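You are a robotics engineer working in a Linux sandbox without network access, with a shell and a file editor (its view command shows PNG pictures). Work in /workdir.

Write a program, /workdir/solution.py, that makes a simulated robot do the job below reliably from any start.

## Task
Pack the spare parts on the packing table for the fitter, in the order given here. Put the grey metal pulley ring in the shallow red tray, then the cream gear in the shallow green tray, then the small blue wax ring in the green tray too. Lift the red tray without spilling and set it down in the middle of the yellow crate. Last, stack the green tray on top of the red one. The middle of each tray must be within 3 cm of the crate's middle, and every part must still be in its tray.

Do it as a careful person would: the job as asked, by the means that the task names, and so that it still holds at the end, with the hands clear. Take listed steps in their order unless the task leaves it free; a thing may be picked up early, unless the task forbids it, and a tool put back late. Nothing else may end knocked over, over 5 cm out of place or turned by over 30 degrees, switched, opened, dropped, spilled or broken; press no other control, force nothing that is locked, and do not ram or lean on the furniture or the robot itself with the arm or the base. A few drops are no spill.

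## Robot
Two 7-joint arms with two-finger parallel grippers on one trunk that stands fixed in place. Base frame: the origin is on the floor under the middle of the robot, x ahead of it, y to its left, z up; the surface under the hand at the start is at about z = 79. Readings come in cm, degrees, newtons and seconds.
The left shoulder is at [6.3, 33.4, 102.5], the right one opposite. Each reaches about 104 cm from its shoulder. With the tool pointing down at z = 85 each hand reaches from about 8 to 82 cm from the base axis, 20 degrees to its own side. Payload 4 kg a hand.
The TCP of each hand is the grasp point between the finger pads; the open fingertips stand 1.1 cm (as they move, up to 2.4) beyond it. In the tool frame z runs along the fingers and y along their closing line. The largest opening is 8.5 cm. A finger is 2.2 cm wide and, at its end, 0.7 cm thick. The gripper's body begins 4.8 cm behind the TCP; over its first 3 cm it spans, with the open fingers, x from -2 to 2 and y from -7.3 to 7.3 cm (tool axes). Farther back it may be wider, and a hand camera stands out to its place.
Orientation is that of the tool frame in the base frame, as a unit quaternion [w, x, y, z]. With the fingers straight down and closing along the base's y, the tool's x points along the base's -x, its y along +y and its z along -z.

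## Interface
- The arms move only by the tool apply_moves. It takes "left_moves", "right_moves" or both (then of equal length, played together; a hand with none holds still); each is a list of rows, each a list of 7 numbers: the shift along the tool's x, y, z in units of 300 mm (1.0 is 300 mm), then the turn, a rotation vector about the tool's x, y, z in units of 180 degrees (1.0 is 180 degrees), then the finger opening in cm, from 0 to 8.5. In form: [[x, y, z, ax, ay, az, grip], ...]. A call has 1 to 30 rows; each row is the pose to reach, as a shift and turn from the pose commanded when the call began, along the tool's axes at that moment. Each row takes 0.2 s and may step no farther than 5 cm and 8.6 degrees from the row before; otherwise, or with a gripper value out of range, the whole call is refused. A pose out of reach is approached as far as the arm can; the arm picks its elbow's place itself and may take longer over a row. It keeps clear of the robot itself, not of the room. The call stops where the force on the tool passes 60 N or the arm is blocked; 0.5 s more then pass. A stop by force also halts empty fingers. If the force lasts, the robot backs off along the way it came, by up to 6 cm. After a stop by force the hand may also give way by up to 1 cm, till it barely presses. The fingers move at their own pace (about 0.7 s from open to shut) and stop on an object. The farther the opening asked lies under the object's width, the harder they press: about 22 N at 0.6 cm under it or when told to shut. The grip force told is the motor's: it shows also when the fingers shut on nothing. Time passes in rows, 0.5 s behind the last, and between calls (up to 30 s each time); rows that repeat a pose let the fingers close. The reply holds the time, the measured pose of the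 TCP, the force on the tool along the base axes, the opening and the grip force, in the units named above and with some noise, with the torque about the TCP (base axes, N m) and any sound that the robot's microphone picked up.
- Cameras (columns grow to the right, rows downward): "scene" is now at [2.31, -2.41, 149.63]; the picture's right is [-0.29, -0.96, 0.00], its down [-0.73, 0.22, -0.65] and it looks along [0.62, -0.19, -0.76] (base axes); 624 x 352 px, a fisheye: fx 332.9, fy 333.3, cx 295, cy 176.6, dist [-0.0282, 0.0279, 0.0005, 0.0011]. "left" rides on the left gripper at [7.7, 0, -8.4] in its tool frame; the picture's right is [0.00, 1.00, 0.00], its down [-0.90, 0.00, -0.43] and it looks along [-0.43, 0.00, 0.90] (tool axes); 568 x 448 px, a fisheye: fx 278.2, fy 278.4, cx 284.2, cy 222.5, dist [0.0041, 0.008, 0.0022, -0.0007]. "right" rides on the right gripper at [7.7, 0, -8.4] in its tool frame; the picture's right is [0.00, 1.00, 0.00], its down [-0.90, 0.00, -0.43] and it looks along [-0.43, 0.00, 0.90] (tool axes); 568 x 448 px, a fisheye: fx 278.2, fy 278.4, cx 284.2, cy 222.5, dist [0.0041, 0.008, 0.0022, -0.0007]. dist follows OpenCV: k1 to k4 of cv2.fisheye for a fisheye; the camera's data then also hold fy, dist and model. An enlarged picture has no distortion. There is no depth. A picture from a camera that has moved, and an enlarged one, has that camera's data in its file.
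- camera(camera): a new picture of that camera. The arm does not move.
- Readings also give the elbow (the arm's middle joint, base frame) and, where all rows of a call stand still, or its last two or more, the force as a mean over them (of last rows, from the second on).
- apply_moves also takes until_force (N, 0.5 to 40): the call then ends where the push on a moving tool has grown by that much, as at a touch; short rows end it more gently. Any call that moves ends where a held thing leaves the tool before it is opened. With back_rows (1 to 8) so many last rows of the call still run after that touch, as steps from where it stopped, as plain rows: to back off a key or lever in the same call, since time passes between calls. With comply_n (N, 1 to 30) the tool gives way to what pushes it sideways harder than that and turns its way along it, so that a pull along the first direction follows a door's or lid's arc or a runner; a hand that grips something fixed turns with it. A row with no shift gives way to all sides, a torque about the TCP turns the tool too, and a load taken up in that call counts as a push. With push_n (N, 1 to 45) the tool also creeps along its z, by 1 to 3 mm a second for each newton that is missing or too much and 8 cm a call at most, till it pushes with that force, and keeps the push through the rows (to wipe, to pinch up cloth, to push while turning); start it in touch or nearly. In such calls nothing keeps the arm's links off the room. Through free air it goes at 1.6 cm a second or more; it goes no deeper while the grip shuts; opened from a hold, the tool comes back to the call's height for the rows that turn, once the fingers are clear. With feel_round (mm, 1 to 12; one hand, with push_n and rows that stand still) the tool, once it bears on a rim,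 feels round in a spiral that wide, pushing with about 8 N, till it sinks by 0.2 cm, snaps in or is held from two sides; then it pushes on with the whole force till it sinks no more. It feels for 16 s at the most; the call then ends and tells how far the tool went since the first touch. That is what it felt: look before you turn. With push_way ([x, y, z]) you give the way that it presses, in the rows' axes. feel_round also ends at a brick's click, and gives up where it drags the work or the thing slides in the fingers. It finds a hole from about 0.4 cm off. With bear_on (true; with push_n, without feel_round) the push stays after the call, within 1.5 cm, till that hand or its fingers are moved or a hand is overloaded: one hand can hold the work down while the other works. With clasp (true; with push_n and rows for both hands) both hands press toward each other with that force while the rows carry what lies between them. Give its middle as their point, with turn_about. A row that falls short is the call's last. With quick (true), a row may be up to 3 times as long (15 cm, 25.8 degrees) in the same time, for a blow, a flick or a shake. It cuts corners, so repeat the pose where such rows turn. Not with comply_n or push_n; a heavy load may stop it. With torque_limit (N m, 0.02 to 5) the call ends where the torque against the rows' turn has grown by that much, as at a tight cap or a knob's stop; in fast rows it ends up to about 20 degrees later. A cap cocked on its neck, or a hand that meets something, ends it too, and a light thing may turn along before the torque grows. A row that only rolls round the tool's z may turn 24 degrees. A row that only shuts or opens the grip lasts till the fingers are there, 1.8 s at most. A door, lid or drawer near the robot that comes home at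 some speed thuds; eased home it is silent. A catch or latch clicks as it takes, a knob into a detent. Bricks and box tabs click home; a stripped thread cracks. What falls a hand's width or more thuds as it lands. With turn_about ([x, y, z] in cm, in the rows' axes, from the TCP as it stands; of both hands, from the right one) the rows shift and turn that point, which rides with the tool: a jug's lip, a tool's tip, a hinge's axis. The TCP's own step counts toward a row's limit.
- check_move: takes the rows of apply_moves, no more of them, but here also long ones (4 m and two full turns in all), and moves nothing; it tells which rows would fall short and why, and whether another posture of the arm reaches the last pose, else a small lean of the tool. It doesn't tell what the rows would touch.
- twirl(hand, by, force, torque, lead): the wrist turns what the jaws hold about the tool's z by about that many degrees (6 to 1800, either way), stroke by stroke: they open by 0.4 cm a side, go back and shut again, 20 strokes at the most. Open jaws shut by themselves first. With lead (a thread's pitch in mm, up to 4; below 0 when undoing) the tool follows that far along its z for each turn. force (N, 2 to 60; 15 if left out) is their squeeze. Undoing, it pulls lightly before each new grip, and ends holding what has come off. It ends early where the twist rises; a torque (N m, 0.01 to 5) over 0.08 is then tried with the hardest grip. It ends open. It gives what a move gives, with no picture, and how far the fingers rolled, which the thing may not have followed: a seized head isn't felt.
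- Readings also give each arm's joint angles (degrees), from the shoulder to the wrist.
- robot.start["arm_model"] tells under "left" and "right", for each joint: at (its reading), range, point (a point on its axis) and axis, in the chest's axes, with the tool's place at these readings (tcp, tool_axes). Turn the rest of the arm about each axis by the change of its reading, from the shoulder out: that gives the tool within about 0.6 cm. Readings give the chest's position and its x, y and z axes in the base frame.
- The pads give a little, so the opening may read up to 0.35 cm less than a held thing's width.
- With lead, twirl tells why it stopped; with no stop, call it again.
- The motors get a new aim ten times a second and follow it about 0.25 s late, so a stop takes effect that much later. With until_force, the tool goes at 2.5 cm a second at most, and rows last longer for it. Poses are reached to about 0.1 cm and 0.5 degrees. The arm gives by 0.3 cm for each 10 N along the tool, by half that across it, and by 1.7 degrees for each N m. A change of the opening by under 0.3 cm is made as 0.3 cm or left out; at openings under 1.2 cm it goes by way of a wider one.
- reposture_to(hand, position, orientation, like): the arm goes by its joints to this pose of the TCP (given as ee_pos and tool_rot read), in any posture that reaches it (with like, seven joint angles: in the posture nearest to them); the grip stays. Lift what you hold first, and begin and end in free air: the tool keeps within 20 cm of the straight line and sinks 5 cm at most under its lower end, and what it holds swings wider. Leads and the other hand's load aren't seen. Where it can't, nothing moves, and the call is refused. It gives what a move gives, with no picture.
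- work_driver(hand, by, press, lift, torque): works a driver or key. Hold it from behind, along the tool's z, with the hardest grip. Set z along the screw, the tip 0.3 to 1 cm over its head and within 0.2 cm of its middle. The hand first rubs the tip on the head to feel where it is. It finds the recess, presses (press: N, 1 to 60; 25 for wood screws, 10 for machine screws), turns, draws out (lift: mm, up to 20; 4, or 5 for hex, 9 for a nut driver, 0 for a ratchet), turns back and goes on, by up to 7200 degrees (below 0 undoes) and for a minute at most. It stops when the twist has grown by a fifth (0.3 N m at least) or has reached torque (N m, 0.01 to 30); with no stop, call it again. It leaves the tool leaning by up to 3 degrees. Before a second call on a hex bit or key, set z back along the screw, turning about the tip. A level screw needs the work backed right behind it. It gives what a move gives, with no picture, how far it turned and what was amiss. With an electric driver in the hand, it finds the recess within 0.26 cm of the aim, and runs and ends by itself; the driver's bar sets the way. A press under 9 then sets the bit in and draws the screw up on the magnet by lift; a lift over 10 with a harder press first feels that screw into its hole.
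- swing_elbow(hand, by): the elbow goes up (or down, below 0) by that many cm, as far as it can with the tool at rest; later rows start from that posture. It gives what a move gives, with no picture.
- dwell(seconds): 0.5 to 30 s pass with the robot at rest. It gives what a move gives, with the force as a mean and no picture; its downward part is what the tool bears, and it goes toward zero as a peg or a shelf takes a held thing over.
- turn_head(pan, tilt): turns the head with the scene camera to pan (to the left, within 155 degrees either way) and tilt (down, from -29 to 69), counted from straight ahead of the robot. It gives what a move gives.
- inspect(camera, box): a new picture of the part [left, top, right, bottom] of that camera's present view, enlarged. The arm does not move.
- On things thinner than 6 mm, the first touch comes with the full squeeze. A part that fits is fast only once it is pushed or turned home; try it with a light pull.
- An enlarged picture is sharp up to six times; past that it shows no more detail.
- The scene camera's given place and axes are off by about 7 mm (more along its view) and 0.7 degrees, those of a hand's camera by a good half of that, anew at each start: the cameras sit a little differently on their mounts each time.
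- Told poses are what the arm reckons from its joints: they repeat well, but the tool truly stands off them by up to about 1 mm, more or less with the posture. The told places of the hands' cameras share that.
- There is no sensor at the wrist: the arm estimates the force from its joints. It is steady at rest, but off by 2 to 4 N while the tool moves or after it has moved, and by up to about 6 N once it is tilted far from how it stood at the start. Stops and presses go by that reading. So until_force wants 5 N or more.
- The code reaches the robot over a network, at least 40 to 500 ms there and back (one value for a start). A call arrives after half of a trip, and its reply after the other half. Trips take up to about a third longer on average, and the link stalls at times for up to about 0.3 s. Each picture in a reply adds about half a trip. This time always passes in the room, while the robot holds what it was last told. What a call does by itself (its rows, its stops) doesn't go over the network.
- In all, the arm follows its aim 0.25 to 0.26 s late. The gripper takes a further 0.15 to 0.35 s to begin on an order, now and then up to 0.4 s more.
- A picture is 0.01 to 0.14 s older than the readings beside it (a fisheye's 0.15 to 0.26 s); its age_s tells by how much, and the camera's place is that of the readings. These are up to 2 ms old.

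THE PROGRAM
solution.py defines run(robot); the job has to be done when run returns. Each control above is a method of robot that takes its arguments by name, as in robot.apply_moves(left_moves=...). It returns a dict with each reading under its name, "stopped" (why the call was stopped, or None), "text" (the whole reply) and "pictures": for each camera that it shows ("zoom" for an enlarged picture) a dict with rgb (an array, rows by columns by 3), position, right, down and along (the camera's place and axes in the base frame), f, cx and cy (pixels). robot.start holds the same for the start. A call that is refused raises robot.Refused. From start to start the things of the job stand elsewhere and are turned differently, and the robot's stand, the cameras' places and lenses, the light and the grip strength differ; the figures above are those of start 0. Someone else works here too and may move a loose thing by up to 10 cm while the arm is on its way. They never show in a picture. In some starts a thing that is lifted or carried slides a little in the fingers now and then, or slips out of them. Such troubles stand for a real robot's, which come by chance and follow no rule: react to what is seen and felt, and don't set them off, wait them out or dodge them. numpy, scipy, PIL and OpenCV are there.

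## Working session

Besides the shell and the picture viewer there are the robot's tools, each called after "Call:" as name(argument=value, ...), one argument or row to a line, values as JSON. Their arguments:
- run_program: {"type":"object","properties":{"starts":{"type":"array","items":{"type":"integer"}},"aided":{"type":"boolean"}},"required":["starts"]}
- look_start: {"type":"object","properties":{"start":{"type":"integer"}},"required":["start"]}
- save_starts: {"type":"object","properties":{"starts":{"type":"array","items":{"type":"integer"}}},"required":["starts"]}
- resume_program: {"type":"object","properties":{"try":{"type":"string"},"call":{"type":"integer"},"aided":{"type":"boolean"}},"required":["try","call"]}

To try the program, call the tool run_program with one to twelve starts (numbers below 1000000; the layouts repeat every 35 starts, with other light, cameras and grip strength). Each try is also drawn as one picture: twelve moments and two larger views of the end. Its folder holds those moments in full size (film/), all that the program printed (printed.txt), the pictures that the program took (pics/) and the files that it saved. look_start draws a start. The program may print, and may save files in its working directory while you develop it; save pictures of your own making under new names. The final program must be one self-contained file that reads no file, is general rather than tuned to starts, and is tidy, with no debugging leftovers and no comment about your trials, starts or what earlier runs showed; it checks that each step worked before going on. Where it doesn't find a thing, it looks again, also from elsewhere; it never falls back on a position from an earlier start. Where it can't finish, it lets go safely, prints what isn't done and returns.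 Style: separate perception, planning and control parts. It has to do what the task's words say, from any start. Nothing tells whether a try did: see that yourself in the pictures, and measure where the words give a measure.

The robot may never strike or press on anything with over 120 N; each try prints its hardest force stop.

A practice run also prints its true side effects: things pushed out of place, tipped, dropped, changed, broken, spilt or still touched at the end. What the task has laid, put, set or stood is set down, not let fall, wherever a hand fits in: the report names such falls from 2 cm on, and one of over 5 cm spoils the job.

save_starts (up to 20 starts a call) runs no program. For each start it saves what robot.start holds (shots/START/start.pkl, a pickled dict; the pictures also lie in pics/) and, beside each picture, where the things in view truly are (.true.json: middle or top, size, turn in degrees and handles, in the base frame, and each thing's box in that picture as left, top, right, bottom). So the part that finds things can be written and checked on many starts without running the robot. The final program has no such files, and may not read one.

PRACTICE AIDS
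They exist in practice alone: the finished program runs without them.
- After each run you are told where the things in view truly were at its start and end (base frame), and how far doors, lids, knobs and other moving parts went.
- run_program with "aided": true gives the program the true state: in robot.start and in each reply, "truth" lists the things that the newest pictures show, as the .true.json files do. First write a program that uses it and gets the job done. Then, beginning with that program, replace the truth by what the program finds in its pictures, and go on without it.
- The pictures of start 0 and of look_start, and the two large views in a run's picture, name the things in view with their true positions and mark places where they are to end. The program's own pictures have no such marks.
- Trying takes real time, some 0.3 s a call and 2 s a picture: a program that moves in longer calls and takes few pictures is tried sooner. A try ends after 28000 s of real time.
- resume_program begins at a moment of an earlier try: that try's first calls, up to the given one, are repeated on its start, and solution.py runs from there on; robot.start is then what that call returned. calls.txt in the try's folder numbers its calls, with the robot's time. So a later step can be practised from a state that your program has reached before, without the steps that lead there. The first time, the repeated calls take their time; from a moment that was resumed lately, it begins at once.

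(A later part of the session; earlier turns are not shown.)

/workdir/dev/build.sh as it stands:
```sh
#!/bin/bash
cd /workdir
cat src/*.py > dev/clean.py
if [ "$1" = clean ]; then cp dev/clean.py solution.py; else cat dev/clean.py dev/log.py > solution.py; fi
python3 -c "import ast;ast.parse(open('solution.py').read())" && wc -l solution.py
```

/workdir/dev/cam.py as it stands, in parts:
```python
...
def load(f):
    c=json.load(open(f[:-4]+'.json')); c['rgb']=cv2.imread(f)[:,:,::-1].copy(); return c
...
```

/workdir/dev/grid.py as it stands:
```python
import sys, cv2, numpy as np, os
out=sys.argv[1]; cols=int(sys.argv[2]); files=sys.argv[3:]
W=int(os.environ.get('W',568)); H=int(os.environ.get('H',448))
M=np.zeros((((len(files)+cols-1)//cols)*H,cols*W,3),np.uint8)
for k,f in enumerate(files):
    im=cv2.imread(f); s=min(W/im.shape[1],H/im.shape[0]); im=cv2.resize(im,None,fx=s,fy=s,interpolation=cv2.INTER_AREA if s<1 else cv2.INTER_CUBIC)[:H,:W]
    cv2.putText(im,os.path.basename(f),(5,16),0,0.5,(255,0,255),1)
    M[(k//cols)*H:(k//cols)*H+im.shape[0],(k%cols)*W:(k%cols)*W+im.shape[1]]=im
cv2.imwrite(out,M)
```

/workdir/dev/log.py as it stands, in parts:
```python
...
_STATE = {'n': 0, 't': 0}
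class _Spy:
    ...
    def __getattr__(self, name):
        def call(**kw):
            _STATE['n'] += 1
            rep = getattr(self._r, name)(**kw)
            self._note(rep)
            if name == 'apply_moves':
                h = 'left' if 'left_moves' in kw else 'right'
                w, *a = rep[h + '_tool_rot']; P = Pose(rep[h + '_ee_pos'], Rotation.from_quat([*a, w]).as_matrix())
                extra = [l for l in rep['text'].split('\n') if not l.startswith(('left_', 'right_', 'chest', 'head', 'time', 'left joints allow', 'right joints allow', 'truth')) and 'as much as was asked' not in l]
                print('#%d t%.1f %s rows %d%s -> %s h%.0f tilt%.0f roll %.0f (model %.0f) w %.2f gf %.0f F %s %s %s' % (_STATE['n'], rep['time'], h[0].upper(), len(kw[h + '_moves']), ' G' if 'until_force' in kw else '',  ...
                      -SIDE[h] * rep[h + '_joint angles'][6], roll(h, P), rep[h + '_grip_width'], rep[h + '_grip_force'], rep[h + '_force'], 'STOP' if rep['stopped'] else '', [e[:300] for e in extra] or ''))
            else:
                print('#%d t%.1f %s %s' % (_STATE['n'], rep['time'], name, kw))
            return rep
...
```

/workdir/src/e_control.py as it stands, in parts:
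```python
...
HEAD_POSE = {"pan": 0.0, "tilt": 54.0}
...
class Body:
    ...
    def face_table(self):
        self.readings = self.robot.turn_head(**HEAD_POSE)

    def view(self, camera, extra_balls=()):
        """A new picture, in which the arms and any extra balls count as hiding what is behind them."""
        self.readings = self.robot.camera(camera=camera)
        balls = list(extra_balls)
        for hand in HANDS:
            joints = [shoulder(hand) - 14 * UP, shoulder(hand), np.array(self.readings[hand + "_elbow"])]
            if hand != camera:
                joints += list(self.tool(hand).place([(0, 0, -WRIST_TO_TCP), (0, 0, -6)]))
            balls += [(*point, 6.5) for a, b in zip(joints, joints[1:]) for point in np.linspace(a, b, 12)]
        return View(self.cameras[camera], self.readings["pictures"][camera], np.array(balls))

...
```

```bash
cd /workdir && python3 - <<'EOF'
s=open('src/e_control.py').read()
s=s.replace('''        self.readings = self.robot.camera(camera=camera)
''','''        picture = self.robot.camera(camera=camera)["pictures"][camera]
''').replace('self.readings["pictures"][camera], np.array(balls))','picture, np.array(balls))')
s=s.replace("self.readings = self.robot.turn_head(**HEAD_POSE)","self.robot.turn_head(**HEAD_POSE)")
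open('src/e_control.py','w').write(s)
s=open('dev/log.py').read()
s=s.replace("print('#%d t%.1f %s %s' % (_STATE['n'], rep['time'], name, kw))","print('#%d %s %s' % (_STATE['n'], name, kw))")
open('dev/log.py','w').write(s)
EOF
dev/build.sh
```

```text
1315 solution.py
```

Call:
run_program(
  starts=[0],
  aided=true,
)

```text
start 0: the program ran to its end; ended at 283 s after 119 calls; force stops 0; side effects: none; picture: runs/008_start0/film.png
truly, at the start (base frame, cm): bare pulley middle [63.2, 38.1, 80.0], turned -25.0 degrees; failed sample tray top [37.5, 33.0, 79.4], turned -90.0 degrees; nylon change gear middle [75.7, -44.0, 80.1], turned -37.0 degrees; passed sample tray top [37.9, -60.0, 79.4], turned -90.0 degrees; wax ring middle [31.0, -38.3, 79.8], turned -72.0 degrees; failed sample tray middle [37.5, 33.0, 80.7], turned -90.0 degrees; steamed yarn crate top [43.5, -9.2, 79.4], turned 57.0 degrees; passed sample tray middle [37.9, -60.0, 80.7], turned -90.0 degrees; steamed yarn crate middle [43.5, -9.2, 84.0], turned 57.0 degrees
truly, at the end (base frame, cm): bare pulley middle [43.5, -9.3, 80.8], turned -54.0 degrees; failed sample tray top [43.4, -9.2, 79.8], turned -123.0 degrees; nylon change gear middle [44.9, -6.7, 84.4], turned -73.0 degrees; passed sample tray top [43.3, -9.1, 83.3], turned -124.0 degrees; wax ring middle [41.2, -12.4, 84.1], turned -153.0 degrees; failed sample tray middle [43.4, -9.2, 81.1], turned -123.0 degrees; steamed yarn crate top [43.5, -9.2, 79.4], turned 56.0 degrees; passed sample tray middle [43.3, -9.1, 84.6], turned -124.0 degrees
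6 96.03] h150 tilt1 roll -67 (model -49) w 1.15 gf 22 F [0.0, -0.9, 0.5]  
#110 t261.5 R rows 4 -> [42.9  -2.07 96.13] h147 tilt0 roll -76 (model -58) w 1.15 gf 22 F [-0.2, -0.2, -2.1]  
#111 camera {'camera': 'right'}
#112 camera {'camera': 'scene'}
     in hand green tray: shift [ 0.07  0.03 -0.17] turn [ 2.08 -0.55 -0.4 ] tilt 2.5 ERR [ 0.01 -0.11  0.11] yaw -0.0 truetilt 2 scores [(np.float64(0.72), [8, 2, 7, 14]), (np.float64(0.97), [3, 17, 20, 16])]
       sight yellow crate by scene score 0.93 seen [15 28 35 25] range 82 ERR [-0.   -0.13  0.  ] yaw 0.5 truetilt 0
     spot yellow crate by scene: [43.5  -9.33 79.  ] h56.5 tilt0.0 ERR [-0.   -0.13  0.  ] yaw 0.5 truetilt 0  cpu 0.1
       sight red tray by right score 1.00 seen [16  4  3 22] range 26 ERR [-0.01 -0.07  0.05] yaw -0.2 truetilt 0
     spot red tray by right: [43.39 -9.27 79.4 ] h56.8 tilt0.0 ERR [-0.01 -0.07  0.05] yaw -0.2 truetilt 0  cpu 0.1
#113 t265.3 R rows 6 -> [48.93 -0.71 95.6 ] h146 tilt2 roll -74 (model -57) w 1.15 gf 22 F [-0.5, 0.0, -1.5]  
#114 t267.4 R rows 6 -> [48.93 -0.72 89.05] h147 tilt2 roll -74 (model -56) w 1.20 gf 22 F [-0.3, 0.1, -0.6]  
#115 t270.2 R rows 9 G -> [48.98 -0.64 86.22] h146 tilt2 roll -74 (model -56) w 1.20 gf 21 F [0.1, 0.6, 1.5] STOP 
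#116 t271.9 R rows 1 -> [48.91 -0.67 86.21] h146 tilt2 roll -75 (model -57) w 3.01 gf 0 F [-1.3, -0.3, 1.6]  
#117 t276.5 R rows 18 -> [ 41.69 -10.36 103.42] h-148 tilt0 roll -5 (model 15) w 3.01 gf 0 F [-0.1, 0.0, 0.7]  
#118 camera {'camera': 'right'}
       sight green tray by right score 0.98 seen [15 15 22 22] range 29 ERR [-0.05 -0.05  0.05] yaw 0.5 truetilt 0
     spot green tray by right: [43.25 -9.15 82.9 ] h56.5 tilt0.0 ERR [-0.05 -0.05  0.05] yaw 0.5 truetilt 0  cpu 0.1
     spot gear by right: [44.82 -6.64 83.3 ] h-0.0 tilt0.0 ERR [-0.08  0.06  0.  ] truetilt 0 [0.43, 0.41, 0.45, 0.42] cpu 0.2
     spot wax ring by right: [ 41.17 -12.44  83.3 ] h-0.0 tilt0.0 ERR [-0.03 -0.04  0.  ] truetilt 0 [0.9, 0.79, 0.9, 0.92] cpu 0.2
#119 t282.5 R rows 19 -> [ 28.12 -52.07 105.98] h135 tilt0 roll -4 (model 11) w 3.01 gf 0 F [-0.4, -0.4, 1.3]  
END bare pulley [43.5, -9.3, 80.8] -54.0 0
END nylon change gear [44.9, -6.7, 84.4] -73.0 0
END wax ring [41.2, -12.4, 84.1] -153.0 0
END failed sample tray [43.4, -9.2, 81.1] -123.0 0
END passed sample tray [43.3, -9.1, 84.6] -124.0 0
END steamed yarn crate [43.5, -9.2, 84.0] 56.0 0
END cartridge fuse [63.0, 26.5, 79.5] -90.0 0
END rust yarn ball [85.5, -10.1, 83.9] None None
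```

```bash
cd /workdir && cut -c1-230 runs/008_start0/printed.txt
```

```text
#1 turn_head {'pan': 0.0, 'tilt': 54.0}
#2 camera {'camera': 'scene'}
       sight yellow crate by scene score 0.94 seen [28 28 36 42] range 82 ERR [0.31 0.21 0.07] yaw -0.5 truetilt 0
     spot yellow crate by scene: [43.81 -8.99 79.07] h56.5 tilt0.0 ERR [0.31 0.21 0.07] yaw -0.5 truetilt 0  cpu 0.1
       sight red tray by scene score 1.00 seen [17 16 22 22] range 86 ERR [ 0.5   0.68 -0.09] yaw -0.1 truetilt 0
     spot red tray by scene: [38.   33.68 78.86] h89.9 tilt0.0 ERR [ 0.5   0.68 -0.09] yaw -0.1 truetilt 0  cpu 0.0
       sight green tray by scene score 0.99 seen [15  6 10 22] range 99 ERR [ 0.41 -0.1  -0.37] yaw -0.0 truetilt 0
     spot green tray by scene: [ 38.31 -60.1   78.58] h90.0 tilt0.0 ERR [ 0.41 -0.1  -0.37] yaw -0.0 truetilt 0  cpu 0.0
#3 t7.7 L rows 22 -> [ 37.86  45.31 115.89] h167 tilt0 roll -37 (model -50) w 8.51 gf 0 F [-0.4, -1.4, -0.2]  
#4 t11.4 L rows 14 -> [ 27.95  52.02 106.06] h-135 tilt0 roll 6 (model -11) w 8.51 gf 0 F [-1.1, 0.0, 1.0]  
#5 t15.8 R rows 17 -> [ 38.8  -53.14  99.6 ] h76 tilt0 roll -60 (model -58) w 8.51 gf 0 F [-1.1, -1.1, 2.0]  
#6 camera {'camera': 'right'}
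       sight yellow crate by right score 0.86 seen [ 0 12  0 10] range 60 ERR [-0.24 -0.12 -0.51] yaw -0.2 truetilt 0
       sight green tray by right score 1.00 seen [16  5 19 23] range 29 ERR [-0.16 -0.67  0.21] yaw 0.2 truetilt 0
#7 t20.6 R rows 15 -> [ 40.74 -60.82 106.53] h141 tilt0 roll 10 (model 15) w 8.51 gf 0 F [-0.2, 1.0, 0.4]  
#8 camera {'camera': 'right'}
       sight yellow crate by right score 0.82 seen [20  7  0 31] range 67 ERR [ 0.45 -0.01 -0.27] yaw -0.2 truetilt 0
       sight green tray by right score 1.00 seen [17 16 22 22] range 37 ERR [ 0.7  -0.42  0.09] yaw 0.1 truetilt 0
#9 t25.2 R rows 14 -> [ 33.47 -64.93  99.62] h-157 tilt0 roll 81 (model 87) w 8.51 gf 0 F [1.1, -0.9, 1.5]  
#10 camera {'camera': 'right'}
       sight green tray by right score 1.00 seen [15 16 22 20] range 29 ERR [0.65 0.4  0.2 ] yaw 0.2 truetilt 0
#11 t30.0 R rows 15 -> [ 27.97 -52.04 106.02] h135 tilt0 roll -5 (model 11) w 8.51 gf 0 F [-0.9, -0.4, 0.5]  
#12 camera {'camera': 'scene'}
       sight yellow crate by scene score 0.94 seen [28 28 36 42] range 82 ERR [0.3  0.22 0.07] yaw -0.5 truetilt 0
       sight red tray by scene score 1.00 seen [17 16 22 22] range 86 ERR [ 0.5   0.68 -0.09] yaw -0.1 truetilt 0
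       sight green tray by scene score 0.99 seen [14 16 23 22] range 100 ERR [ 0.49 -0.2  -0.54] yaw 0.0 truetilt 0
#13 t34.5 L rows 13 -> [37.15 26.95 99.76] h-117 tilt1 roll 73 (model 59) w 8.51 gf 0 F [-1.3, 0.2, 1.3]  
#14 camera {'camera': 'left'}
       sight yellow crate by left score 0.79 seen [19  0 24 17] range 52 ERR [-0.23 -0.25 -0.42] yaw -0.6 truetilt 0
       sight red tray by left score 1.00 seen [13 16 22 21] range 30 ERR [-0.17 -0.14 -0.3 ] yaw -0.0 truetilt 0
#15 t39.2 L rows 14 -> [ 39.99  35.59 106.78] h-176 tilt0 roll -2 (model -15) w 8.51 gf 0 F [-2.2, -0.4, 1.8]  
#16 camera {'camera': 'left'}
       sight yellow crate by left score 0.88 seen [20  8 23  0] range 58 ERR [-0.25 -0.04 -0.25] yaw -0.5 truetilt 0
       sight red tray by left score 1.00 seen [16 16 23 22] range 38 ERR [-0.22  0.05 -0.4 ] yaw -0.1 truetilt 0
#17 t44.0 L rows 15 -> [34.05 39.45 99.86] h119 tilt0 roll -74 (model -89) w 8.51 gf 0 F [-2.1, 0.6, 2.0]  
#18 camera {'camera': 'left'}
       sight red tray by left score 1.00 seen [16 11 21 18] range 30 ERR [-0.08  0.23 -0.26] yaw -0.1 truetilt 0
     calibrate OK cpu 0.5
       mount left [ 0.06 -0.16 -0.45 -0.26  0.   -0.06]
       mount right [-0.01  0.34  0.34 -0.6   0.13 -0.02]
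       mount scene [ 0.09  0.35  0.01  0.02  0.18 -0.16]
        green tray [ 37.89 -59.94  79.  ] ERR [-0.01  0.06  0.05] yaw 0.3 truetilt 0
        red tray [37.48 33.02 79.  ] ERR [-0.02  0.02  0.05] yaw -0.0 truetilt 0
        yellow crate [43.5 -9.3 79. ] ERR [-0.  -0.1  0. ] yaw -0.4 truetilt 0
       medians [('r', 'g', 0.21), ('r', 'g', 0.22), ('r', 'g', 0.13), ('s', 'y', 0.27), ('s', 'r', 0.28), ('s', 'g', 0.13), ('l', 'y', 0.19), ('l', 'r', 0.13), ('l', 'r', 0.1), ('l', 'r', 0.14)]
     spot pulley ring by scene: [63.45 38.25 79.  ] h-0.0 tilt0.0 ERR [0.25 0.15 0.  ] truetilt 0 [0.6] cpu 0.2
     spot gear by scene: [ 76. -44.  79.] h-0.0 tilt0.0 ERR [ 0.3 -0.   0. ] truetilt 0 [0.39] cpu 0.2
     spot wax ring by scene: [ 31.2 -38.4  79. ] h-0.0 tilt0.0 ERR [ 0.2 -0.1  0. ] truetilt 0 [0.68] cpu 0.2
#19 t49.7 L rows 14 -> [61.49 38.08 98.04] h-175 tilt0 roll -10 (model -15) w 8.51 gf 0 F [-2.2, 1.4, 1.6]  
#20 camera {'camera': 'left'}
     spot pulley ring by left: [63.15 38.06 79.  ] h-0.0 tilt0.0 ERR [-0.05 -0.04  0.  ] truetilt 0 [0.52, 0.52, 0.41] cpu 0.2
     plan pulley ring: left at [63.15 38.06 80.59] h165 tilt0 open 8.5 room 4.4 clutter 6010 cpu 0.0
#21 t53.6 L rows 10 -> [63.14 38.07 85.64] h165 tilt0 roll -30 (model -35) w 8.51 gf 0 F [-2.3, 0.9, 1.4]  
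#22 camera {'camera': 'left'}
     spot pulley ring by left: [63.05 38.06 79.  ] h-0.0 tilt0.0 ERR [-0.15 -0.04  0.  ] truetilt 0 [0.6, 0.6, 0.44] cpu 0.1
#23 t56.0 L rows 3 -> [63.06 38.08 83.58] h165 tilt0 roll -31 (model -35) w 8.51 gf 0 F [0.3, 0.6, 0.5]  
#24 t58.1 L rows 6 G -> [63.06 38.01 80.6 ] h165 tilt0 roll -31 (model -35) w 8.51 gf 0 F [-0.6, 0.2, 0.7]  
#25 t60.1 L rows 1 -> [63.06 38.04 80.65] h165 tilt0 roll -31 (model -35) w 7.87 gf 22 F [-0.1, -0.1, 0.3]  
#26 t64.4 L rows 16 -> [37.52 32.96 87.66] h165 tilt0 roll -25 (model -30) w 7.81 gf 20 F [-0.7, 1.0, -1.3]  
#27 camera {'camera': 'left'}
       sight red tray by left score 0.90 seen [11 16  4 22] range 19 ERR [ 0.01 -0.01  0.05] yaw 0.0 truetilt 0
     spot red tray by left: [37.51 32.99 79.  ] h90.0 tilt0.0 ERR [ 0.01 -0.01  0.05] yaw 0.0 truetilt 0  cpu 0.1
#28 t66.9 L rows 4 -> [37.54 32.94 84.  ] h165 tilt0 roll -28 (model -30) w 7.81 gf 20 F [-0.4, 0.7, 0.2]  
#29 t69.6 L rows 9 G -> [37.5  33.03 81.03] h165 tilt0 roll -30 (model -30) w 7.81 gf 19 F [-1.9, 0.9, -0.5] STOP 
#30 t71.1 L rows 1 -> [37.51 33.01 81.03] h165 tilt0 roll -30 (model -30) w 8.51 gf 0 F [-1.9, 0.2, -0.1]  
#31 t74.2 L rows 11 -> [35.58 33.1  98.41] h-180 tilt0 roll -2 (model -15) w 8.51 gf 0 F [0.0, 1.8, 1.0]  
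#32 camera {'camera': 'left'}
     spot pulley ring by left: [37.56 32.98 79.4 ] h-0.0 tilt0.0 ERR [-0.04 -0.02  0.  ] truetilt 0 [0.79, 0.76, 0.78, 0.69] cpu 0.2
#33 t78.6 L rows 12 -> [ 28.04  52.   106.01] h-135 tilt0 roll 7 (model -11) w 8.51 gf 0 F [0.2, 0.2, 1.3]  
#34 t83.4 R rows 19 -> [ 69.67 -43.03  97.06] h171 tilt15 roll 5 (model 15) w 8.51 gf 0 F [-1.1, -0.4, 1.8]  
#35 camera {'camera': 'right'}
     spot gear by right: NOT SEEN [0.37, 0.38] cpu 0.1
#36 t89.0 R rows 19 -> [ 28.02 -52.05 106.17] h135 tilt0 roll -5 (model 11) w 8.51 gf 0 F [0.2, 0.2, 0.1]  
#37 camera {'camera': 'scene'}
     spot gear by scene: [ 76. -44.  79.] h-0.0 tilt0.0 ERR [ 0.3 -0.   0. ] truetilt 0 [0.4] cpu 0.2
#38 t94.6 R rows 19 -> [ 69.71 -43.13  97.07] h171 tilt15 roll 5 (model 15) w 8.51 gf 0 F [0.9, 1.0, 2.0]  
#39 camera {'camera': 'right'}
     spot gear by right: NOT SEEN [0.43, 0.4] cpu 0.1
#40 t97.9 R rows 7 -> [ 71.83 -49.9   96.09] h166 tilt23 roll 7 (model 15) w 8.51 gf 0 F [0.9, 0.8, 2.0]  
#41 camera {'camera': 'right'}
     spot gear by right: [ 75.63 -43.97  79.  ] h-0.0 tilt0.0 ERR [-0.07  0.03  0.  ] truetilt 0 [0.7, 0.69, 0.68] cpu 0.1
     plan gear: right at [ 75.47 -43.97  81.29] h180 tilt10 open 8.4 room 2.7 clutter 6273 cpu 0.1
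#42 t101.8 R rows 10 -> [ 75.47 -43.94  86.29] h180 tilt10 roll 14 (model 25) w 8.51 gf 0 F [-0.6, -0.7, 1.8]  
#43 camera {'camera': 'right'}
     spot gear by right: NOT SEEN [0.32, 0.32] cpu 0.1
gear: it is no longer where it was
#44 t105.4 R rows 9 -> [ 69.42 -42.98  97.17] h171 tilt15 roll 6 (model 15) w 8.51 gf 0 F [1.5, 1.4, 1.1]  
#45 camera {'camera': 'right'}
     spot gear by right: [ 73.36 -48.65  79.  ] h-0.0 tilt0.0 ERR [-0.04  0.05  0.  ] truetilt 0 [0.53, 0.52, 0.52] cpu 0.1
     plan gear: right at [ 73.32 -48.49  81.29] h-75 tilt10 open 8.4 room 3.2 clutter 6275 cpu 0.2
#46 t111.9 R rows 22 -> [ 73.32 -48.61  86.24] h-75 tilt10 roll 108 (model 129) w 8.51 gf 0 F [0.7, -0.6, 0.8]  
#47 camera {'camera': 'right'}
     spot gear by right: [ 73.36 -48.58  79.  ] h-0.0 tilt0.0 ERR [-0.04  0.12  0.  ] truetilt 0 [0.48, 0.47, 0.47] cpu 0.1
#48 t114.2 R rows 3 -> [ 73.32 -48.39  84.56] h-75 tilt10 roll 108 (model 129) w 8.51 gf 0 F [0.3, 0.6, 0.6]  
#49 t116.5 R rows 7 G -> [ 73.32 -48.4   81.29] h-75 tilt10 roll 107 (model 129) w 8.51 gf 0 F [1.2, 0.1, 0.8]  
#50 t118.6 R rows 1 -> [ 73.3  -48.41  81.28] h-75 tilt10 roll 107 (model 129) w 6.32 gf 22 F [0.6, 0.3, 0.7]  
#51 t121.7 R rows 20 -> [ 58.16 -55.06  88.29] h-101 tilt10 roll 90 (model 112) w 4.35 gf 2 F [1.2, 1.1, 0.3] STOP ['stopped in row 12 (right hand): the held thing left the tool; the commanded pose is now the measured one']
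gear: stopped in row 12 (right hand): the held thing left the tool; the commanded pose is now the measured one
#52 t124.9 R rows 11 -> [ 73.32 -48.4   86.19] h-75 tilt10 roll 108 (model 129) w 0.00 gf 16 F [1.8, -0.5, 1.5]  
#53 t128.3 R rows 12 G -> [ 73.33 -48.41  81.52] h-75 tilt10 roll 107 (model 129) w 0.00 gf 16 F [-0.2, -0.3, 1.8] STOP 
#54 t130.2 R rows 1 -> [ 73.32 -48.43  81.5 ] h-75 tilt10 roll 107 (model 129) w 8.48 gf 0 F [0.0, 0.4, 1.2]  
#55 t136.0 R rows 24 -> [ 67.83 -47.2   97.35] h167 tilt13 roll 4 (model 15) w 8.45 gf 0 F [0.7, 2.0, 0.2]  
#56 camera {'camera': 'right'}
     spot gear by right: [ 64.4  -54.12  79.  ] h-0.0 tilt0.0 ERR [-0.   -0.02  0.  ] truetilt 0 [0.67, 0.67, 0.66] cpu 0.1
     plan gear: right at [ 64.4  -54.12  81.13] h120 tilt0 open 8.4 room 4.0 clutter 6340 cpu 0.1
#57 t140.7 R rows 14 -> [ 64.31 -54.19  86.17] h120 tilt0 roll -31 (model -25) w 8.48 gf 0 F [0.6, -0.8, -0.3]  
#58 camera {'camera': 'right'}
     spot gear by right: [ 64.35 -54.08  79.  ] h-0.0 tilt0.0 ERR [-0.05  0.02  0.  ] truetilt 0 [0.49, 0.47, 0.46] cpu 0.1
#59 t143.2 R rows 3 -> [ 64.32 -53.99  84.28] h120 tilt0 roll -31 (model -25) w 8.48 gf 0 F [1.2, -0.3, 1.4]  
#60 t145.5 R rows 7 G -> [ 64.4  -54.12  81.08] h120 tilt0 roll -30 (model -25) w 8.45 gf 0 F [-1.0, -0.3, 1.5]  
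#61 t147.8 R rows 1 -> [ 64.43 -54.14  81.15] h120 tilt0 roll -30 (model -25) w 6.37 gf 22 F [-1.1, -0.5, 1.4]  
#62 t151.9 R rows 16 -> [ 37.89 -56.9   88.15] h135 tilt0 roll 1 (model 7) w 6.37 gf 22 F [1.8, 1.1, 0.2]  
#63 camera {'camera': 'right'}
       sight green tray by right score 0.91 seen [ 6 12 12 17] range 18 ERR [-0.    0.06  0.05] yaw 0.3 truetilt 0
     spot green tray by right: [ 37.9  -59.94  79.  ] h90.3 tilt0.0 ERR [-0.    0.06  0.05] yaw 0.3 truetilt 0  cpu 0.0
#64 t154.4 R rows 4 -> [ 37.83 -56.91  84.46] h135 tilt0 roll 2 (model 7) w 6.37 gf 22 F [-0.8, 0.5, -0.1]  
#65 t157.0 R rows 8 G -> [ 37.93 -57.02  81.56] h135 tilt0 roll 4 (model 7) w 6.37 gf 22 F [-0.7, 0.0, 1.3] STOP 
#66 t158.5 R rows 1 -> [ 37.92 -57.02  81.56] h135 tilt0 roll 4 (model 7) w 8.45 gf 0 F [-0.7, 0.0, 1.2]  
#67 t161.5 R rows 10 -> [ 36.24 -55.69  98.56] h143 tilt0 roll 4 (model 15) w 8.45 gf 0 F [-0.6, 0.8, 1.1]  
#68 camera {'camera': 'right'}
     spot gear by right: [ 37.84 -56.9   79.4 ] h-0.0 tilt0.0 ERR [-0.06  0.1   0.  ] truetilt 0 [0.47, 0.48, 0.48, 0.47] cpu 0.2
#69 t165.6 R rows 11 -> [ 29.36 -37.98  97.55] h168 tilt0 roll -1 (model 14) w 8.45 gf 0 F [0.5, -0.8, 1.5]  
#70 camera {'camera': 'right'}
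     spot wax ring by right: [ 30.96 -38.29  79.  ] h-0.0 tilt0.0 ERR [-0.04  0.01  0.  ] truetilt 0 [0.8, 0.8, 0.78] cpu 0.1
     plan wax ring: right at [ 30.96 -38.29  81.54] h135 tilt0 open 6.2 room 3.1 clutter 6354 cpu 0.2
#71 t169.9 R rows 12 -> [ 30.9  -38.37  86.57] h135 tilt0 roll -32 (model -17) w 6.24 gf 0 F [0.1, -0.1, 2.0]  
#72 camera {'camera': 'right'}
     spot wax ring by right: [ 30.94 -38.31  79.  ] h-0.0 tilt0.0 ERR [-0.06 -0.01  0.  ] truetilt 0 [0.77, 0.77, 0.77] cpu 0.1
#73 t172.4 R rows 3 -> [ 30.97 -38.27  84.15] h135 tilt0 roll -32 (model -18) w 6.24 gf 0 F [0.5, -0.7, -0.2]  
#74 t174.5 R rows 6 G -> [ 30.94 -38.31  81.56] h135 tilt0 roll -32 (model -18) w 6.24 gf 0 F [-1.0, 0.4, 0.8]  
#75 t176.6 R rows 1 -> [ 30.94 -38.32  81.53] h135 tilt0 roll -32 (model -18) w 3.97 gf 21 F [-0.3, 0.8, 1.5]  
#76 t180.9 R rows 17 -> [ 37.98 -63.86  88.57] h90 tilt0 roll -37 (model -31) w 3.92 gf 22 F [1.3, 0.5, 0.7]  
#77 camera {'camera': 'right'}
       sight green tray by right score 0.91 seen [11 15 15 13] range 21 ERR [-0.07  0.    0.05] yaw 0.3 truetilt 0
     spot green tray by right: [ 37.83 -60.    79.  ] h90.3 tilt0.0 ERR [-0.07  0.    0.05] yaw 0.3 truetilt 0  cpu 0.0
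#78 t183.4 R rows 4 -> [ 37.82 -63.86  84.98] h90 tilt0 roll -35 (model -30) w 3.92 gf 21 F [0.3, 0.6, 0.3]  
#79 t186.1 R rows 9 G -> [ 37.87 -63.87  82.18] h90 tilt0 roll -34 (model -30) w 3.92 gf 21 F [-0.7, 0.8, 1.9] STOP 
#80 t187.8 R rows 1 -> [ 37.86 -63.87  82.18] h90 tilt0 roll -34 (model -30) w 6.24 gf 0 F [-0.7, 0.5, 1.2]  
#81 t191.6 R rows 14 -> [ 36.45 -62.39  98.  ] h136 tilt0 roll 3 (model 15) w 6.24 gf 0 F [1.5, 0.7, 0.4]  
#82 camera {'camera': 'right'}
     spot wax ring by right: [ 37.86 -63.83  79.4 ] h-0.0 tilt0.0 ERR [-0.04  0.07  0.  ] truetilt 0 [0.84, 0.8, 0.84, 0.85] cpu 0.2
#83 t195.5 R rows 10 -> [ 27.99 -51.93 106.05] h135 tilt0 roll -4 (model 11) w 6.24 gf 0 F [0.8, 0.7, 1.5]  
#84 t198.8 L rows 12 -> [35.46 32.94 99.53] h-180 tilt0 roll -1 (model -15) w 8.51 gf 0 F [-1.4, 1.4, 1.3]  
#85 camera {'camera': 'left'}
       sight red tray by left score 1.00 seen [15 16 22 21] range 30 ERR [ 0.01 -0.01  0.05] yaw 0.0 truetilt 0
     spot red tray by left: [37.51 32.99 79.  ] h90.0 tilt0.0 ERR [ 0.01 -0.01  0.05] yaw 0.0 truetilt 0  cpu 0.1
     spot pulley ring by left: [37.61 32.98 79.4 ] h-0.0 tilt0.0 ERR [ 0.01 -0.02  0.  ] truetilt 0 [0.79, 0.77, 0.79, 0.69] cpu 0.2
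     plan red tray: left at [37.51 43.19 82.3 ] h-180 tilt0 open 3.0 room 18.5 clutter 6354 cpu 0.0
#86 t202.8 L rows 10 -> [37.54 43.19 87.22] h-180 tilt0 roll -32 (model -33) w 3.04 gf 0 F [-0.3, -0.7, 1.4]  
#87 camera {'camera': 'left'}
       sight red tray by left score 0.94 seen [16 16 13 21] range 21 ERR [0.01 0.04 0.05] yaw -0.0 truetilt 0
     spot red tray by left: [37.51 33.04 79.  ] h90.0 tilt0.0 ERR [0.01 0.04 0.05] yaw -0.0 truetilt 0  cpu 0.1
#88 t205.1 L rows 3 -> [37.59 43.29 85.84] h180 tilt0 roll -34 (model -33) w 3.04 gf 0 F [-0.5, -0.9, 0.7]  
#89 t207.7 L rows 8 G -> [37.51 43.21 82.28] h-180 tilt0 roll -36 (model -33) w 3.04 gf 0 F [-1.3, 0.2, 0.7]  
#90 t209.4 L rows 1 -> [37.51 43.2  82.3 ] h-180 tilt0 roll -37 (model -33) w 1.15 gf 22 F [-1.6, 0.8, 0.8]  
#91 t216.3 L rows 30 -> [44.87  2.57 95.67] h150 tilt0 roll 3 (model -7) w 1.20 gf 22 F [0.5, 1.2, -3.1]  
#92 t218.1 L rows 4 -> [42.89 -2.06 95.64] h147 tilt0 roll 6 (model -5) w 1.20 gf 21 F [0.0, 1.5, -2.6]  
#93 camera {'camera': 'left'}
#94 camera {'camera': 'scene'}
     in hand red tray: shift [ 0.01 -0.   -0.38] turn [ 2.45 -0.22 -0.15] tilt 2.7 ERR [0.06 0.07 0.2 ] yaw -0.1 truetilt 2 scores [(np.float64(0.95), [8, 3, 8, 15]), (np.float64(0.88), [0, 16, 20, 17])]
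       sight yellow crate by left score 0.97 seen [25  0  6  0] range 26 ERR [-0.06 -0.02  0.  ] yaw -0.6 truetilt 0
     spot yellow crate by left: [43.44 -9.22 79.  ] h56.4 tilt0.0 ERR [-0.06 -0.02  0.  ] yaw -0.6 truetilt 0  cpu 0.0
#95 t221.8 L rows 6 -> [49.08 -0.79 95.47] h146 tilt2 roll -2 (model -12) w 1.20 gf 22 F [-0.7, 0.3, -3.3]  
#96 t224.2 L rows 7 -> [49.04 -0.76 85.28] h146 tilt3 roll -3 (model -12) w 1.20 gf 22 F [0.5, 0.8, -1.1]  
#97 t226.7 L rows 8 G -> [49.08 -0.7  82.73] h147 tilt2 roll -3 (model -12) w 1.20 gf 22 F [-0.5, 0.0, -1.9] STOP 
#98 t228.3 L rows 1 -> [49.   -0.72 82.75] h147 tilt2 roll -3 (model -12) w 3.01 gf 0 F [-1.0, 0.5, 0.2]  
#99 t231.6 L rows 12 -> [42.14 -7.63 99.9 ] h132 tilt0 roll -2 (model -15) w 3.01 gf 0 F [0.4, 0.2, 0.0]  
#100 camera {'camera': 'left'}
       sight red tray by left score 1.00 seen [17 16 21 22] range 30 ERR [-0.05 -0.01  0.05] yaw -0.4 truetilt 0
     spot red tray by left: [43.35 -9.21 79.4 ] h56.6 tilt0.0 ERR [-0.05 -0.01  0.05] yaw -0.4 truetilt 0  cpu 0.1
     spot pulley ring by left: [43.44 -9.27 79.8 ] h-0.0 tilt0.0 ERR [-0.06  0.03  0.  ] truetilt 0 [0.79, 0.73, 0.79, 0.68] cpu 0.2
#101 t238.9 L rows 27 -> [ 28.11  51.98 106.18] h-135 tilt0 roll 6 (model -11) w 3.01 gf 0 F [0.5, -0.1, 0.9]  
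#102 t241.7 R rows 9 -> [ 36.25 -58.73  99.52] h140 tilt0 roll 3 (model 15) w 6.24 gf 0 F [-0.3, -1.8, 0.7]  
#103 camera {'camera': 'right'}
       sight green tray by right score 1.00 seen [17 17 22 23] range 29 ERR [-0.02  0.06  0.05] yaw 0.3 truetilt 0
     spot green tray by right: [ 37.88 -59.94  79.  ] h90.3 tilt0.0 ERR [-0.02  0.06  0.05] yaw 0.3 truetilt 0  cpu 0.1
     spot gear by right: [ 37.83 -56.92  79.4 ] h-0.0 tilt0.0 ERR [-0.07  0.08  0.  ] truetilt 0 [0.72, 0.71, 0.7, 0.7] cpu 0.2
     spot wax ring by right: [ 37.88 -63.82  79.4 ] h-0.0 tilt0.0 ERR [-0.02  0.08  0.  ] truetilt 0 [0.86, 0.88, 0.86, 0.9] cpu 0.2
     plan green tray: right at [ 37.83 -49.74  82.3 ] h-180 tilt0 open 3.0 room 10.2 clutter 6579 cpu 0.0
#104 t246.4 R rows 13 -> [ 37.9  -49.75  87.35] h-180 tilt0 roll 28 (model 43) w 3.04 gf 0 F [0.0, -0.3, 0.0]  
#105 camera {'camera': 'right'}
       sight green tray by right score 0.95 seen [16 12 12 21] range 21 ERR [0.06 0.07 0.05] yaw 0.3 truetilt 0
     spot green tray by right: [ 37.96 -59.93  79.  ] h90.3 tilt0.0 ERR [0.06 0.07 0.05] yaw 0.3 truetilt 0  cpu 0.0
#106 t248.7 R rows 3 -> [ 37.88 -49.68  85.75] h-180 tilt0 roll 28 (model 43) w 3.04 gf 0 F [-0.2, 0.5, 1.9]  
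#107 t251.1 R rows 7 G -> [ 37.91 -49.71  82.27] h-180 tilt0 roll 28 (model 43) w 3.04 gf 0 F [0.7, 0.0, 1.6]  
#108 t252.8 R rows 1 -> [ 37.91 -49.71  82.31] h-180 tilt1 roll 27 (model 43) w 1.20 gf 22 F [0.6, 0.1, 1.5]  
#109 t259.8 R rows 30 -> [45.05 -6.86 96.03] h150 tilt1 roll -67 (model -49) w 1.15 gf 22 F [0.0, -0.9, 0.5]  
#110 t261.5 R rows 4 -> [42.9  -2.07 96.13] h147 tilt0 roll -76 (model -58) w 1.15 gf 22 F [-0.2, -0.2, -2.1]  
#111 camera {'camera': 'right'}
#112 camera {'camera': 'scene'}
     in hand green tray: shift [ 0.07  0.03 -0.17] turn [ 2.08 -0.55 -0.4 ] tilt 2.5 ERR [ 0.01 -0.11  0.11] yaw -0.0 truetilt 2 scores [(np.float64(0.72), [8, 2, 7, 14]), (np.float64(0.97), [3, 17, 20, 16])]
       sight yellow crate by scene score 0.93 seen [15 28 35 25] range 82 ERR [-0.   -0.13  0.  ] yaw 0.5 truetilt 0
     spot yellow crate by scene: [43.5  -9.33 79.  ] h56.5 tilt0.0 ERR [-0.   -0.13  0.  ] yaw 0.5 truetilt 0  cpu 0.1
       sight red tray by right score 1.00 seen [16  4  3 22] range 26 ERR [-0.01 -0.07  0.05] yaw -0.2 truetilt 0
     spot red tray by right: [43.39 -9.27 79.4 ] h56.8 tilt0.0 ERR [-0.01 -0.07  0.05] yaw -0.2 truetilt 0  cpu 0.1
#113 t265.3 R rows 6 -> [48.93 -0.71 95.6 ] h146 tilt2 roll -74 (model -57) w 1.15 gf 22 F [-0.5, 0.0, -1.5]  
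#114 t267.4 R rows 6 -> [48.93 -0.72 89.05] h147 tilt2 roll -74 (model -56) w 1.20 gf 22 F [-0.3, 0.1, -0.6]  
#115 t270.2 R rows 9 G -> [48.98 -0.64 86.22] h146 tilt2 roll -74 (model -56) w 1.20 gf 21 F [0.1, 0.6, 1.5] STOP 
#116 t271.9 R rows 1 -> [48.91 -0.67 86.21] h146 tilt2 roll -75 (model -57) w 3.01 gf 0 F [-1.3, -0.3, 1.6]  
#117 t276.5 R rows 18 -> [ 41.69 -10.36 103.42] h-148 tilt0 roll -5 (model 15) w 3.01 gf 0 F [-0.1, 0.0, 0.7]  
#118 camera {'camera': 'right'}
       sight green tray by right score 0.98 seen [15 15 22 22] range 29 ERR [-0.05 -0.05  0.05] yaw 0.5 truetilt 0
     spot green tray by right: [43.25 -9.15 82.9 ] h56.5 tilt0.0 ERR [-0.05 -0.05  0.05] yaw 0.5 truetilt 0  cpu 0.1
     spot gear by right: [44.82 -6.64 83.3 ] h-0.0 tilt0.0 ERR [-0.08  0.06  0.  ] truetilt 0 [0.43, 0.41, 0.45, 0.42] cpu 0.2
     spot wax ring by right: [ 41.17 -12.44  83.3 ] h-0.0 tilt0.0 ERR [-0.03 -0.04  0.  ] truetilt 0 [0.9, 0.79, 0.9, 0.92] cpu 0.2
#119 t282.5 R rows 19 -> [ 28.12 -52.07 105.98] h135 tilt0 roll -4 (model 11) w 3.01 gf 0 F [-0.4, -0.4, 1.3]  
END bare pulley [43.5, -9.3, 80.8] -54.0 0
END nylon change gear [44.9, -6.7, 84.4] -73.0 0
END wax ring [41.2, -12.4, 84.1] -153.0 0
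END failed sample tray [43.4, -9.2, 81.1] -123.0 0
END passed sample tray [43.3, -9.1, 84.6] -124.0 0
END steamed yarn crate [43.5, -9.2, 84.0] 56.0 0
END cartridge fuse [63.0, 26.5, 79.5] -90.0 0
END rust yarn ball [85.5, -10.1, 83.9] None None
```

View /workdir/runs/008_start0/film.png

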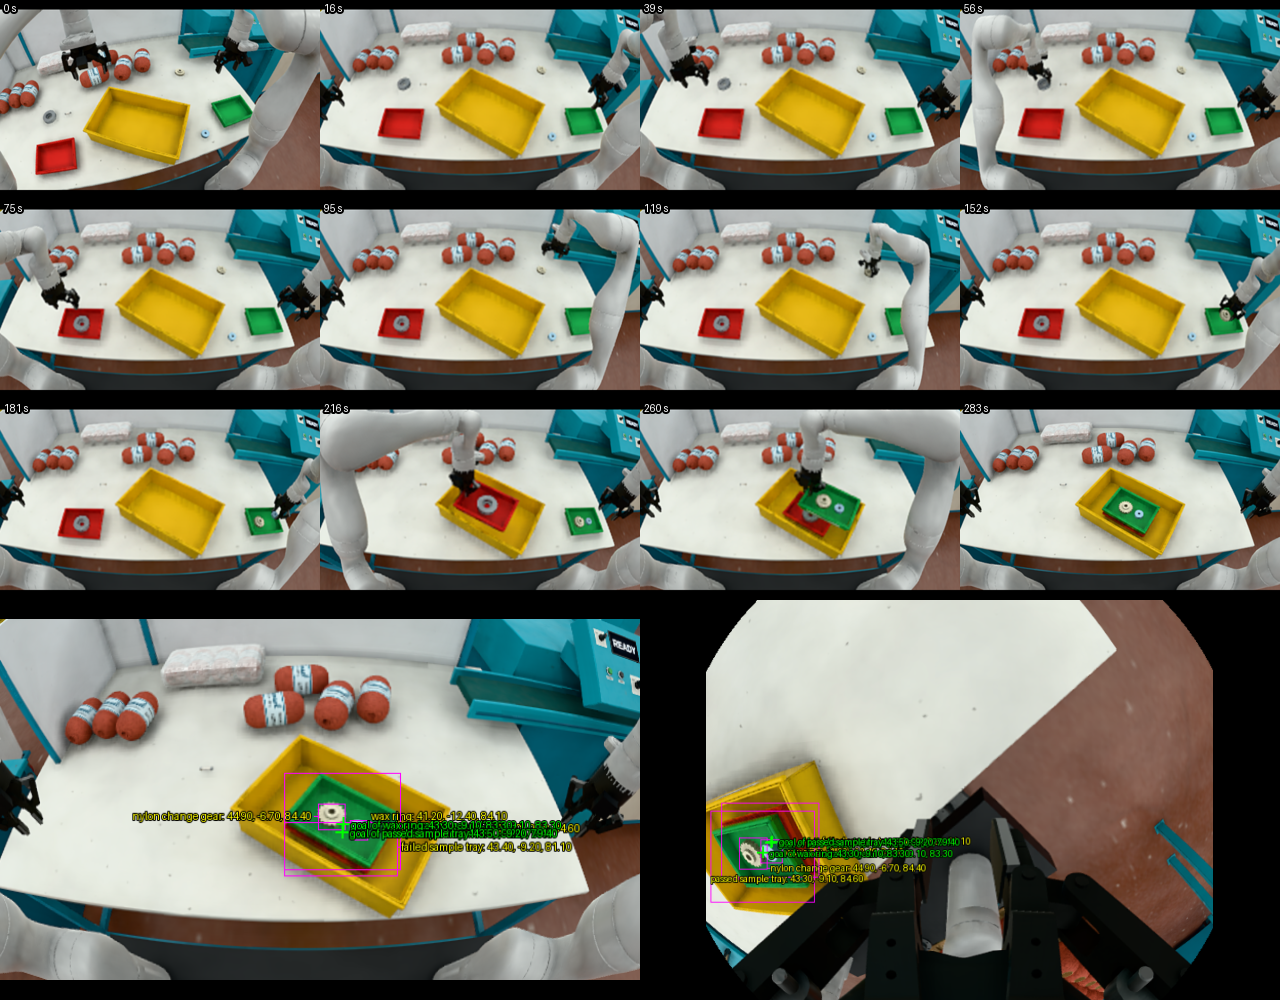

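```bash
cd /workdir && ls runs/008_start0 runs/008_start0/pics | tr '\n' ' ' && python3 - <<'EOF'
import sys,glob,pickle; sys.path.insert(0,'dev')
from cam import *
fs=sorted(glob.glob('runs/008_start0/pics/*right.png'))
print([f[-13:-4] for f in fs])
EOF
```

```text
runs/008_start0: calls.txt clutter.pkl film film.png pics printed.txt solution.py  runs/008_start0/pics: 000_left.json 000_left.png 000_right.json 000_right.png 000_scene.json 000_scene.png 002_scene.json 002_scene.png 008_right.json 008_right.png 010_right.json 010_right.png 013_right.json 013_right.png 016_scene.json 016_scene.png 018_left.json 018_left.png 021_left.json 021_left.png 023_left.json 023_left.png 027_left.json 027_left.png 029_left.json 029_left.png 036_left.json 036_left.png 042_left.json 042_left.png 047_right.json 047_right.png 050_scene.json 050_scene.png 053_right.json 053_right.png 055_right.json 055_right.png 058_right.json 058_right.png 060_right.json 060_right.png 063_right.json 063_right.png 075_right.json 075_right.png 077_right.json 077_right.png 084_right.json 084_right.png 090_right.json 090_right.png 092_right.json 092_right.png 094_right.json 094_right.png 101_right.json 101_right.png 107_right.json 107_right.png 110_left.json 110_left.png 113_left.json 113_left.png 120_left.json 120_left.png 121_scene.json 121_scene.png 128_left.json 128_left.png 131_right.json 131_right.png 134_right.json 134_right.png 141_right.json 141_right.png 142_scene.json 142_scene.png 148_right.json 148_right.png ['000_right', '008_right', '010_right', '013_right', '047_right', '053_right', '055_right', '058_right', '060_right', '063_right', '075_right', '077_right', '084_right', '090_right', '092_right', '094_right', '101_right', '107_right', '131_right', '134_right', '141_right', '148_right']
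```

```bash
cd /workdir && cat > dev/cmap.py <<'EOF'
import pickle,numpy as np,cv2,sys
def cmap(f):
    C=pickle.load(open(f,'rb')); im=np.zeros((112,200,3),np.uint8)
    for x,y,z in sorted(C.tolist(),key=lambda c:c[2]):
        i,j=int(123-x),int(99-y); im[max(i-1,0):i+1,max(j-1,0):j+1]=cv2.applyColorMap(np.uint8([[(z-78)*20]]),cv2.COLORMAP_JET)[0,0]
    im=cv2.resize(im,None,fx=4,fy=4,interpolation=cv2.INTER_NEAREST)
    for x in range(20,121,20): im[(123-x)*4,::3]=160; cv2.putText(im,str(x),(2,(123-x)*4),0,.4,(255,255,255))
    for y in range(-80,81,20): im[::3,(99-y)*4]=160; cv2.putText(im,str(y),((99-y)*4,440),0,.4,(255,255,255))
    return im
if __name__=='__main__': cv2.imwrite('dev/cm.png',cmap(sys.argv[1]))
EOF
python3 dev/cmap.py runs/008_start0/clutter.pkl; P=runs/008_start0/pics; python3 dev/grid.py dev/g.png 3 $P/047_right.png $P/055_right.png $P/060_right.png $P/063_right.png $P/077_right.png $P/090_right.png $P/141_right.png $P/148_right.png dev/cm.png
```

```text
(no output)
```

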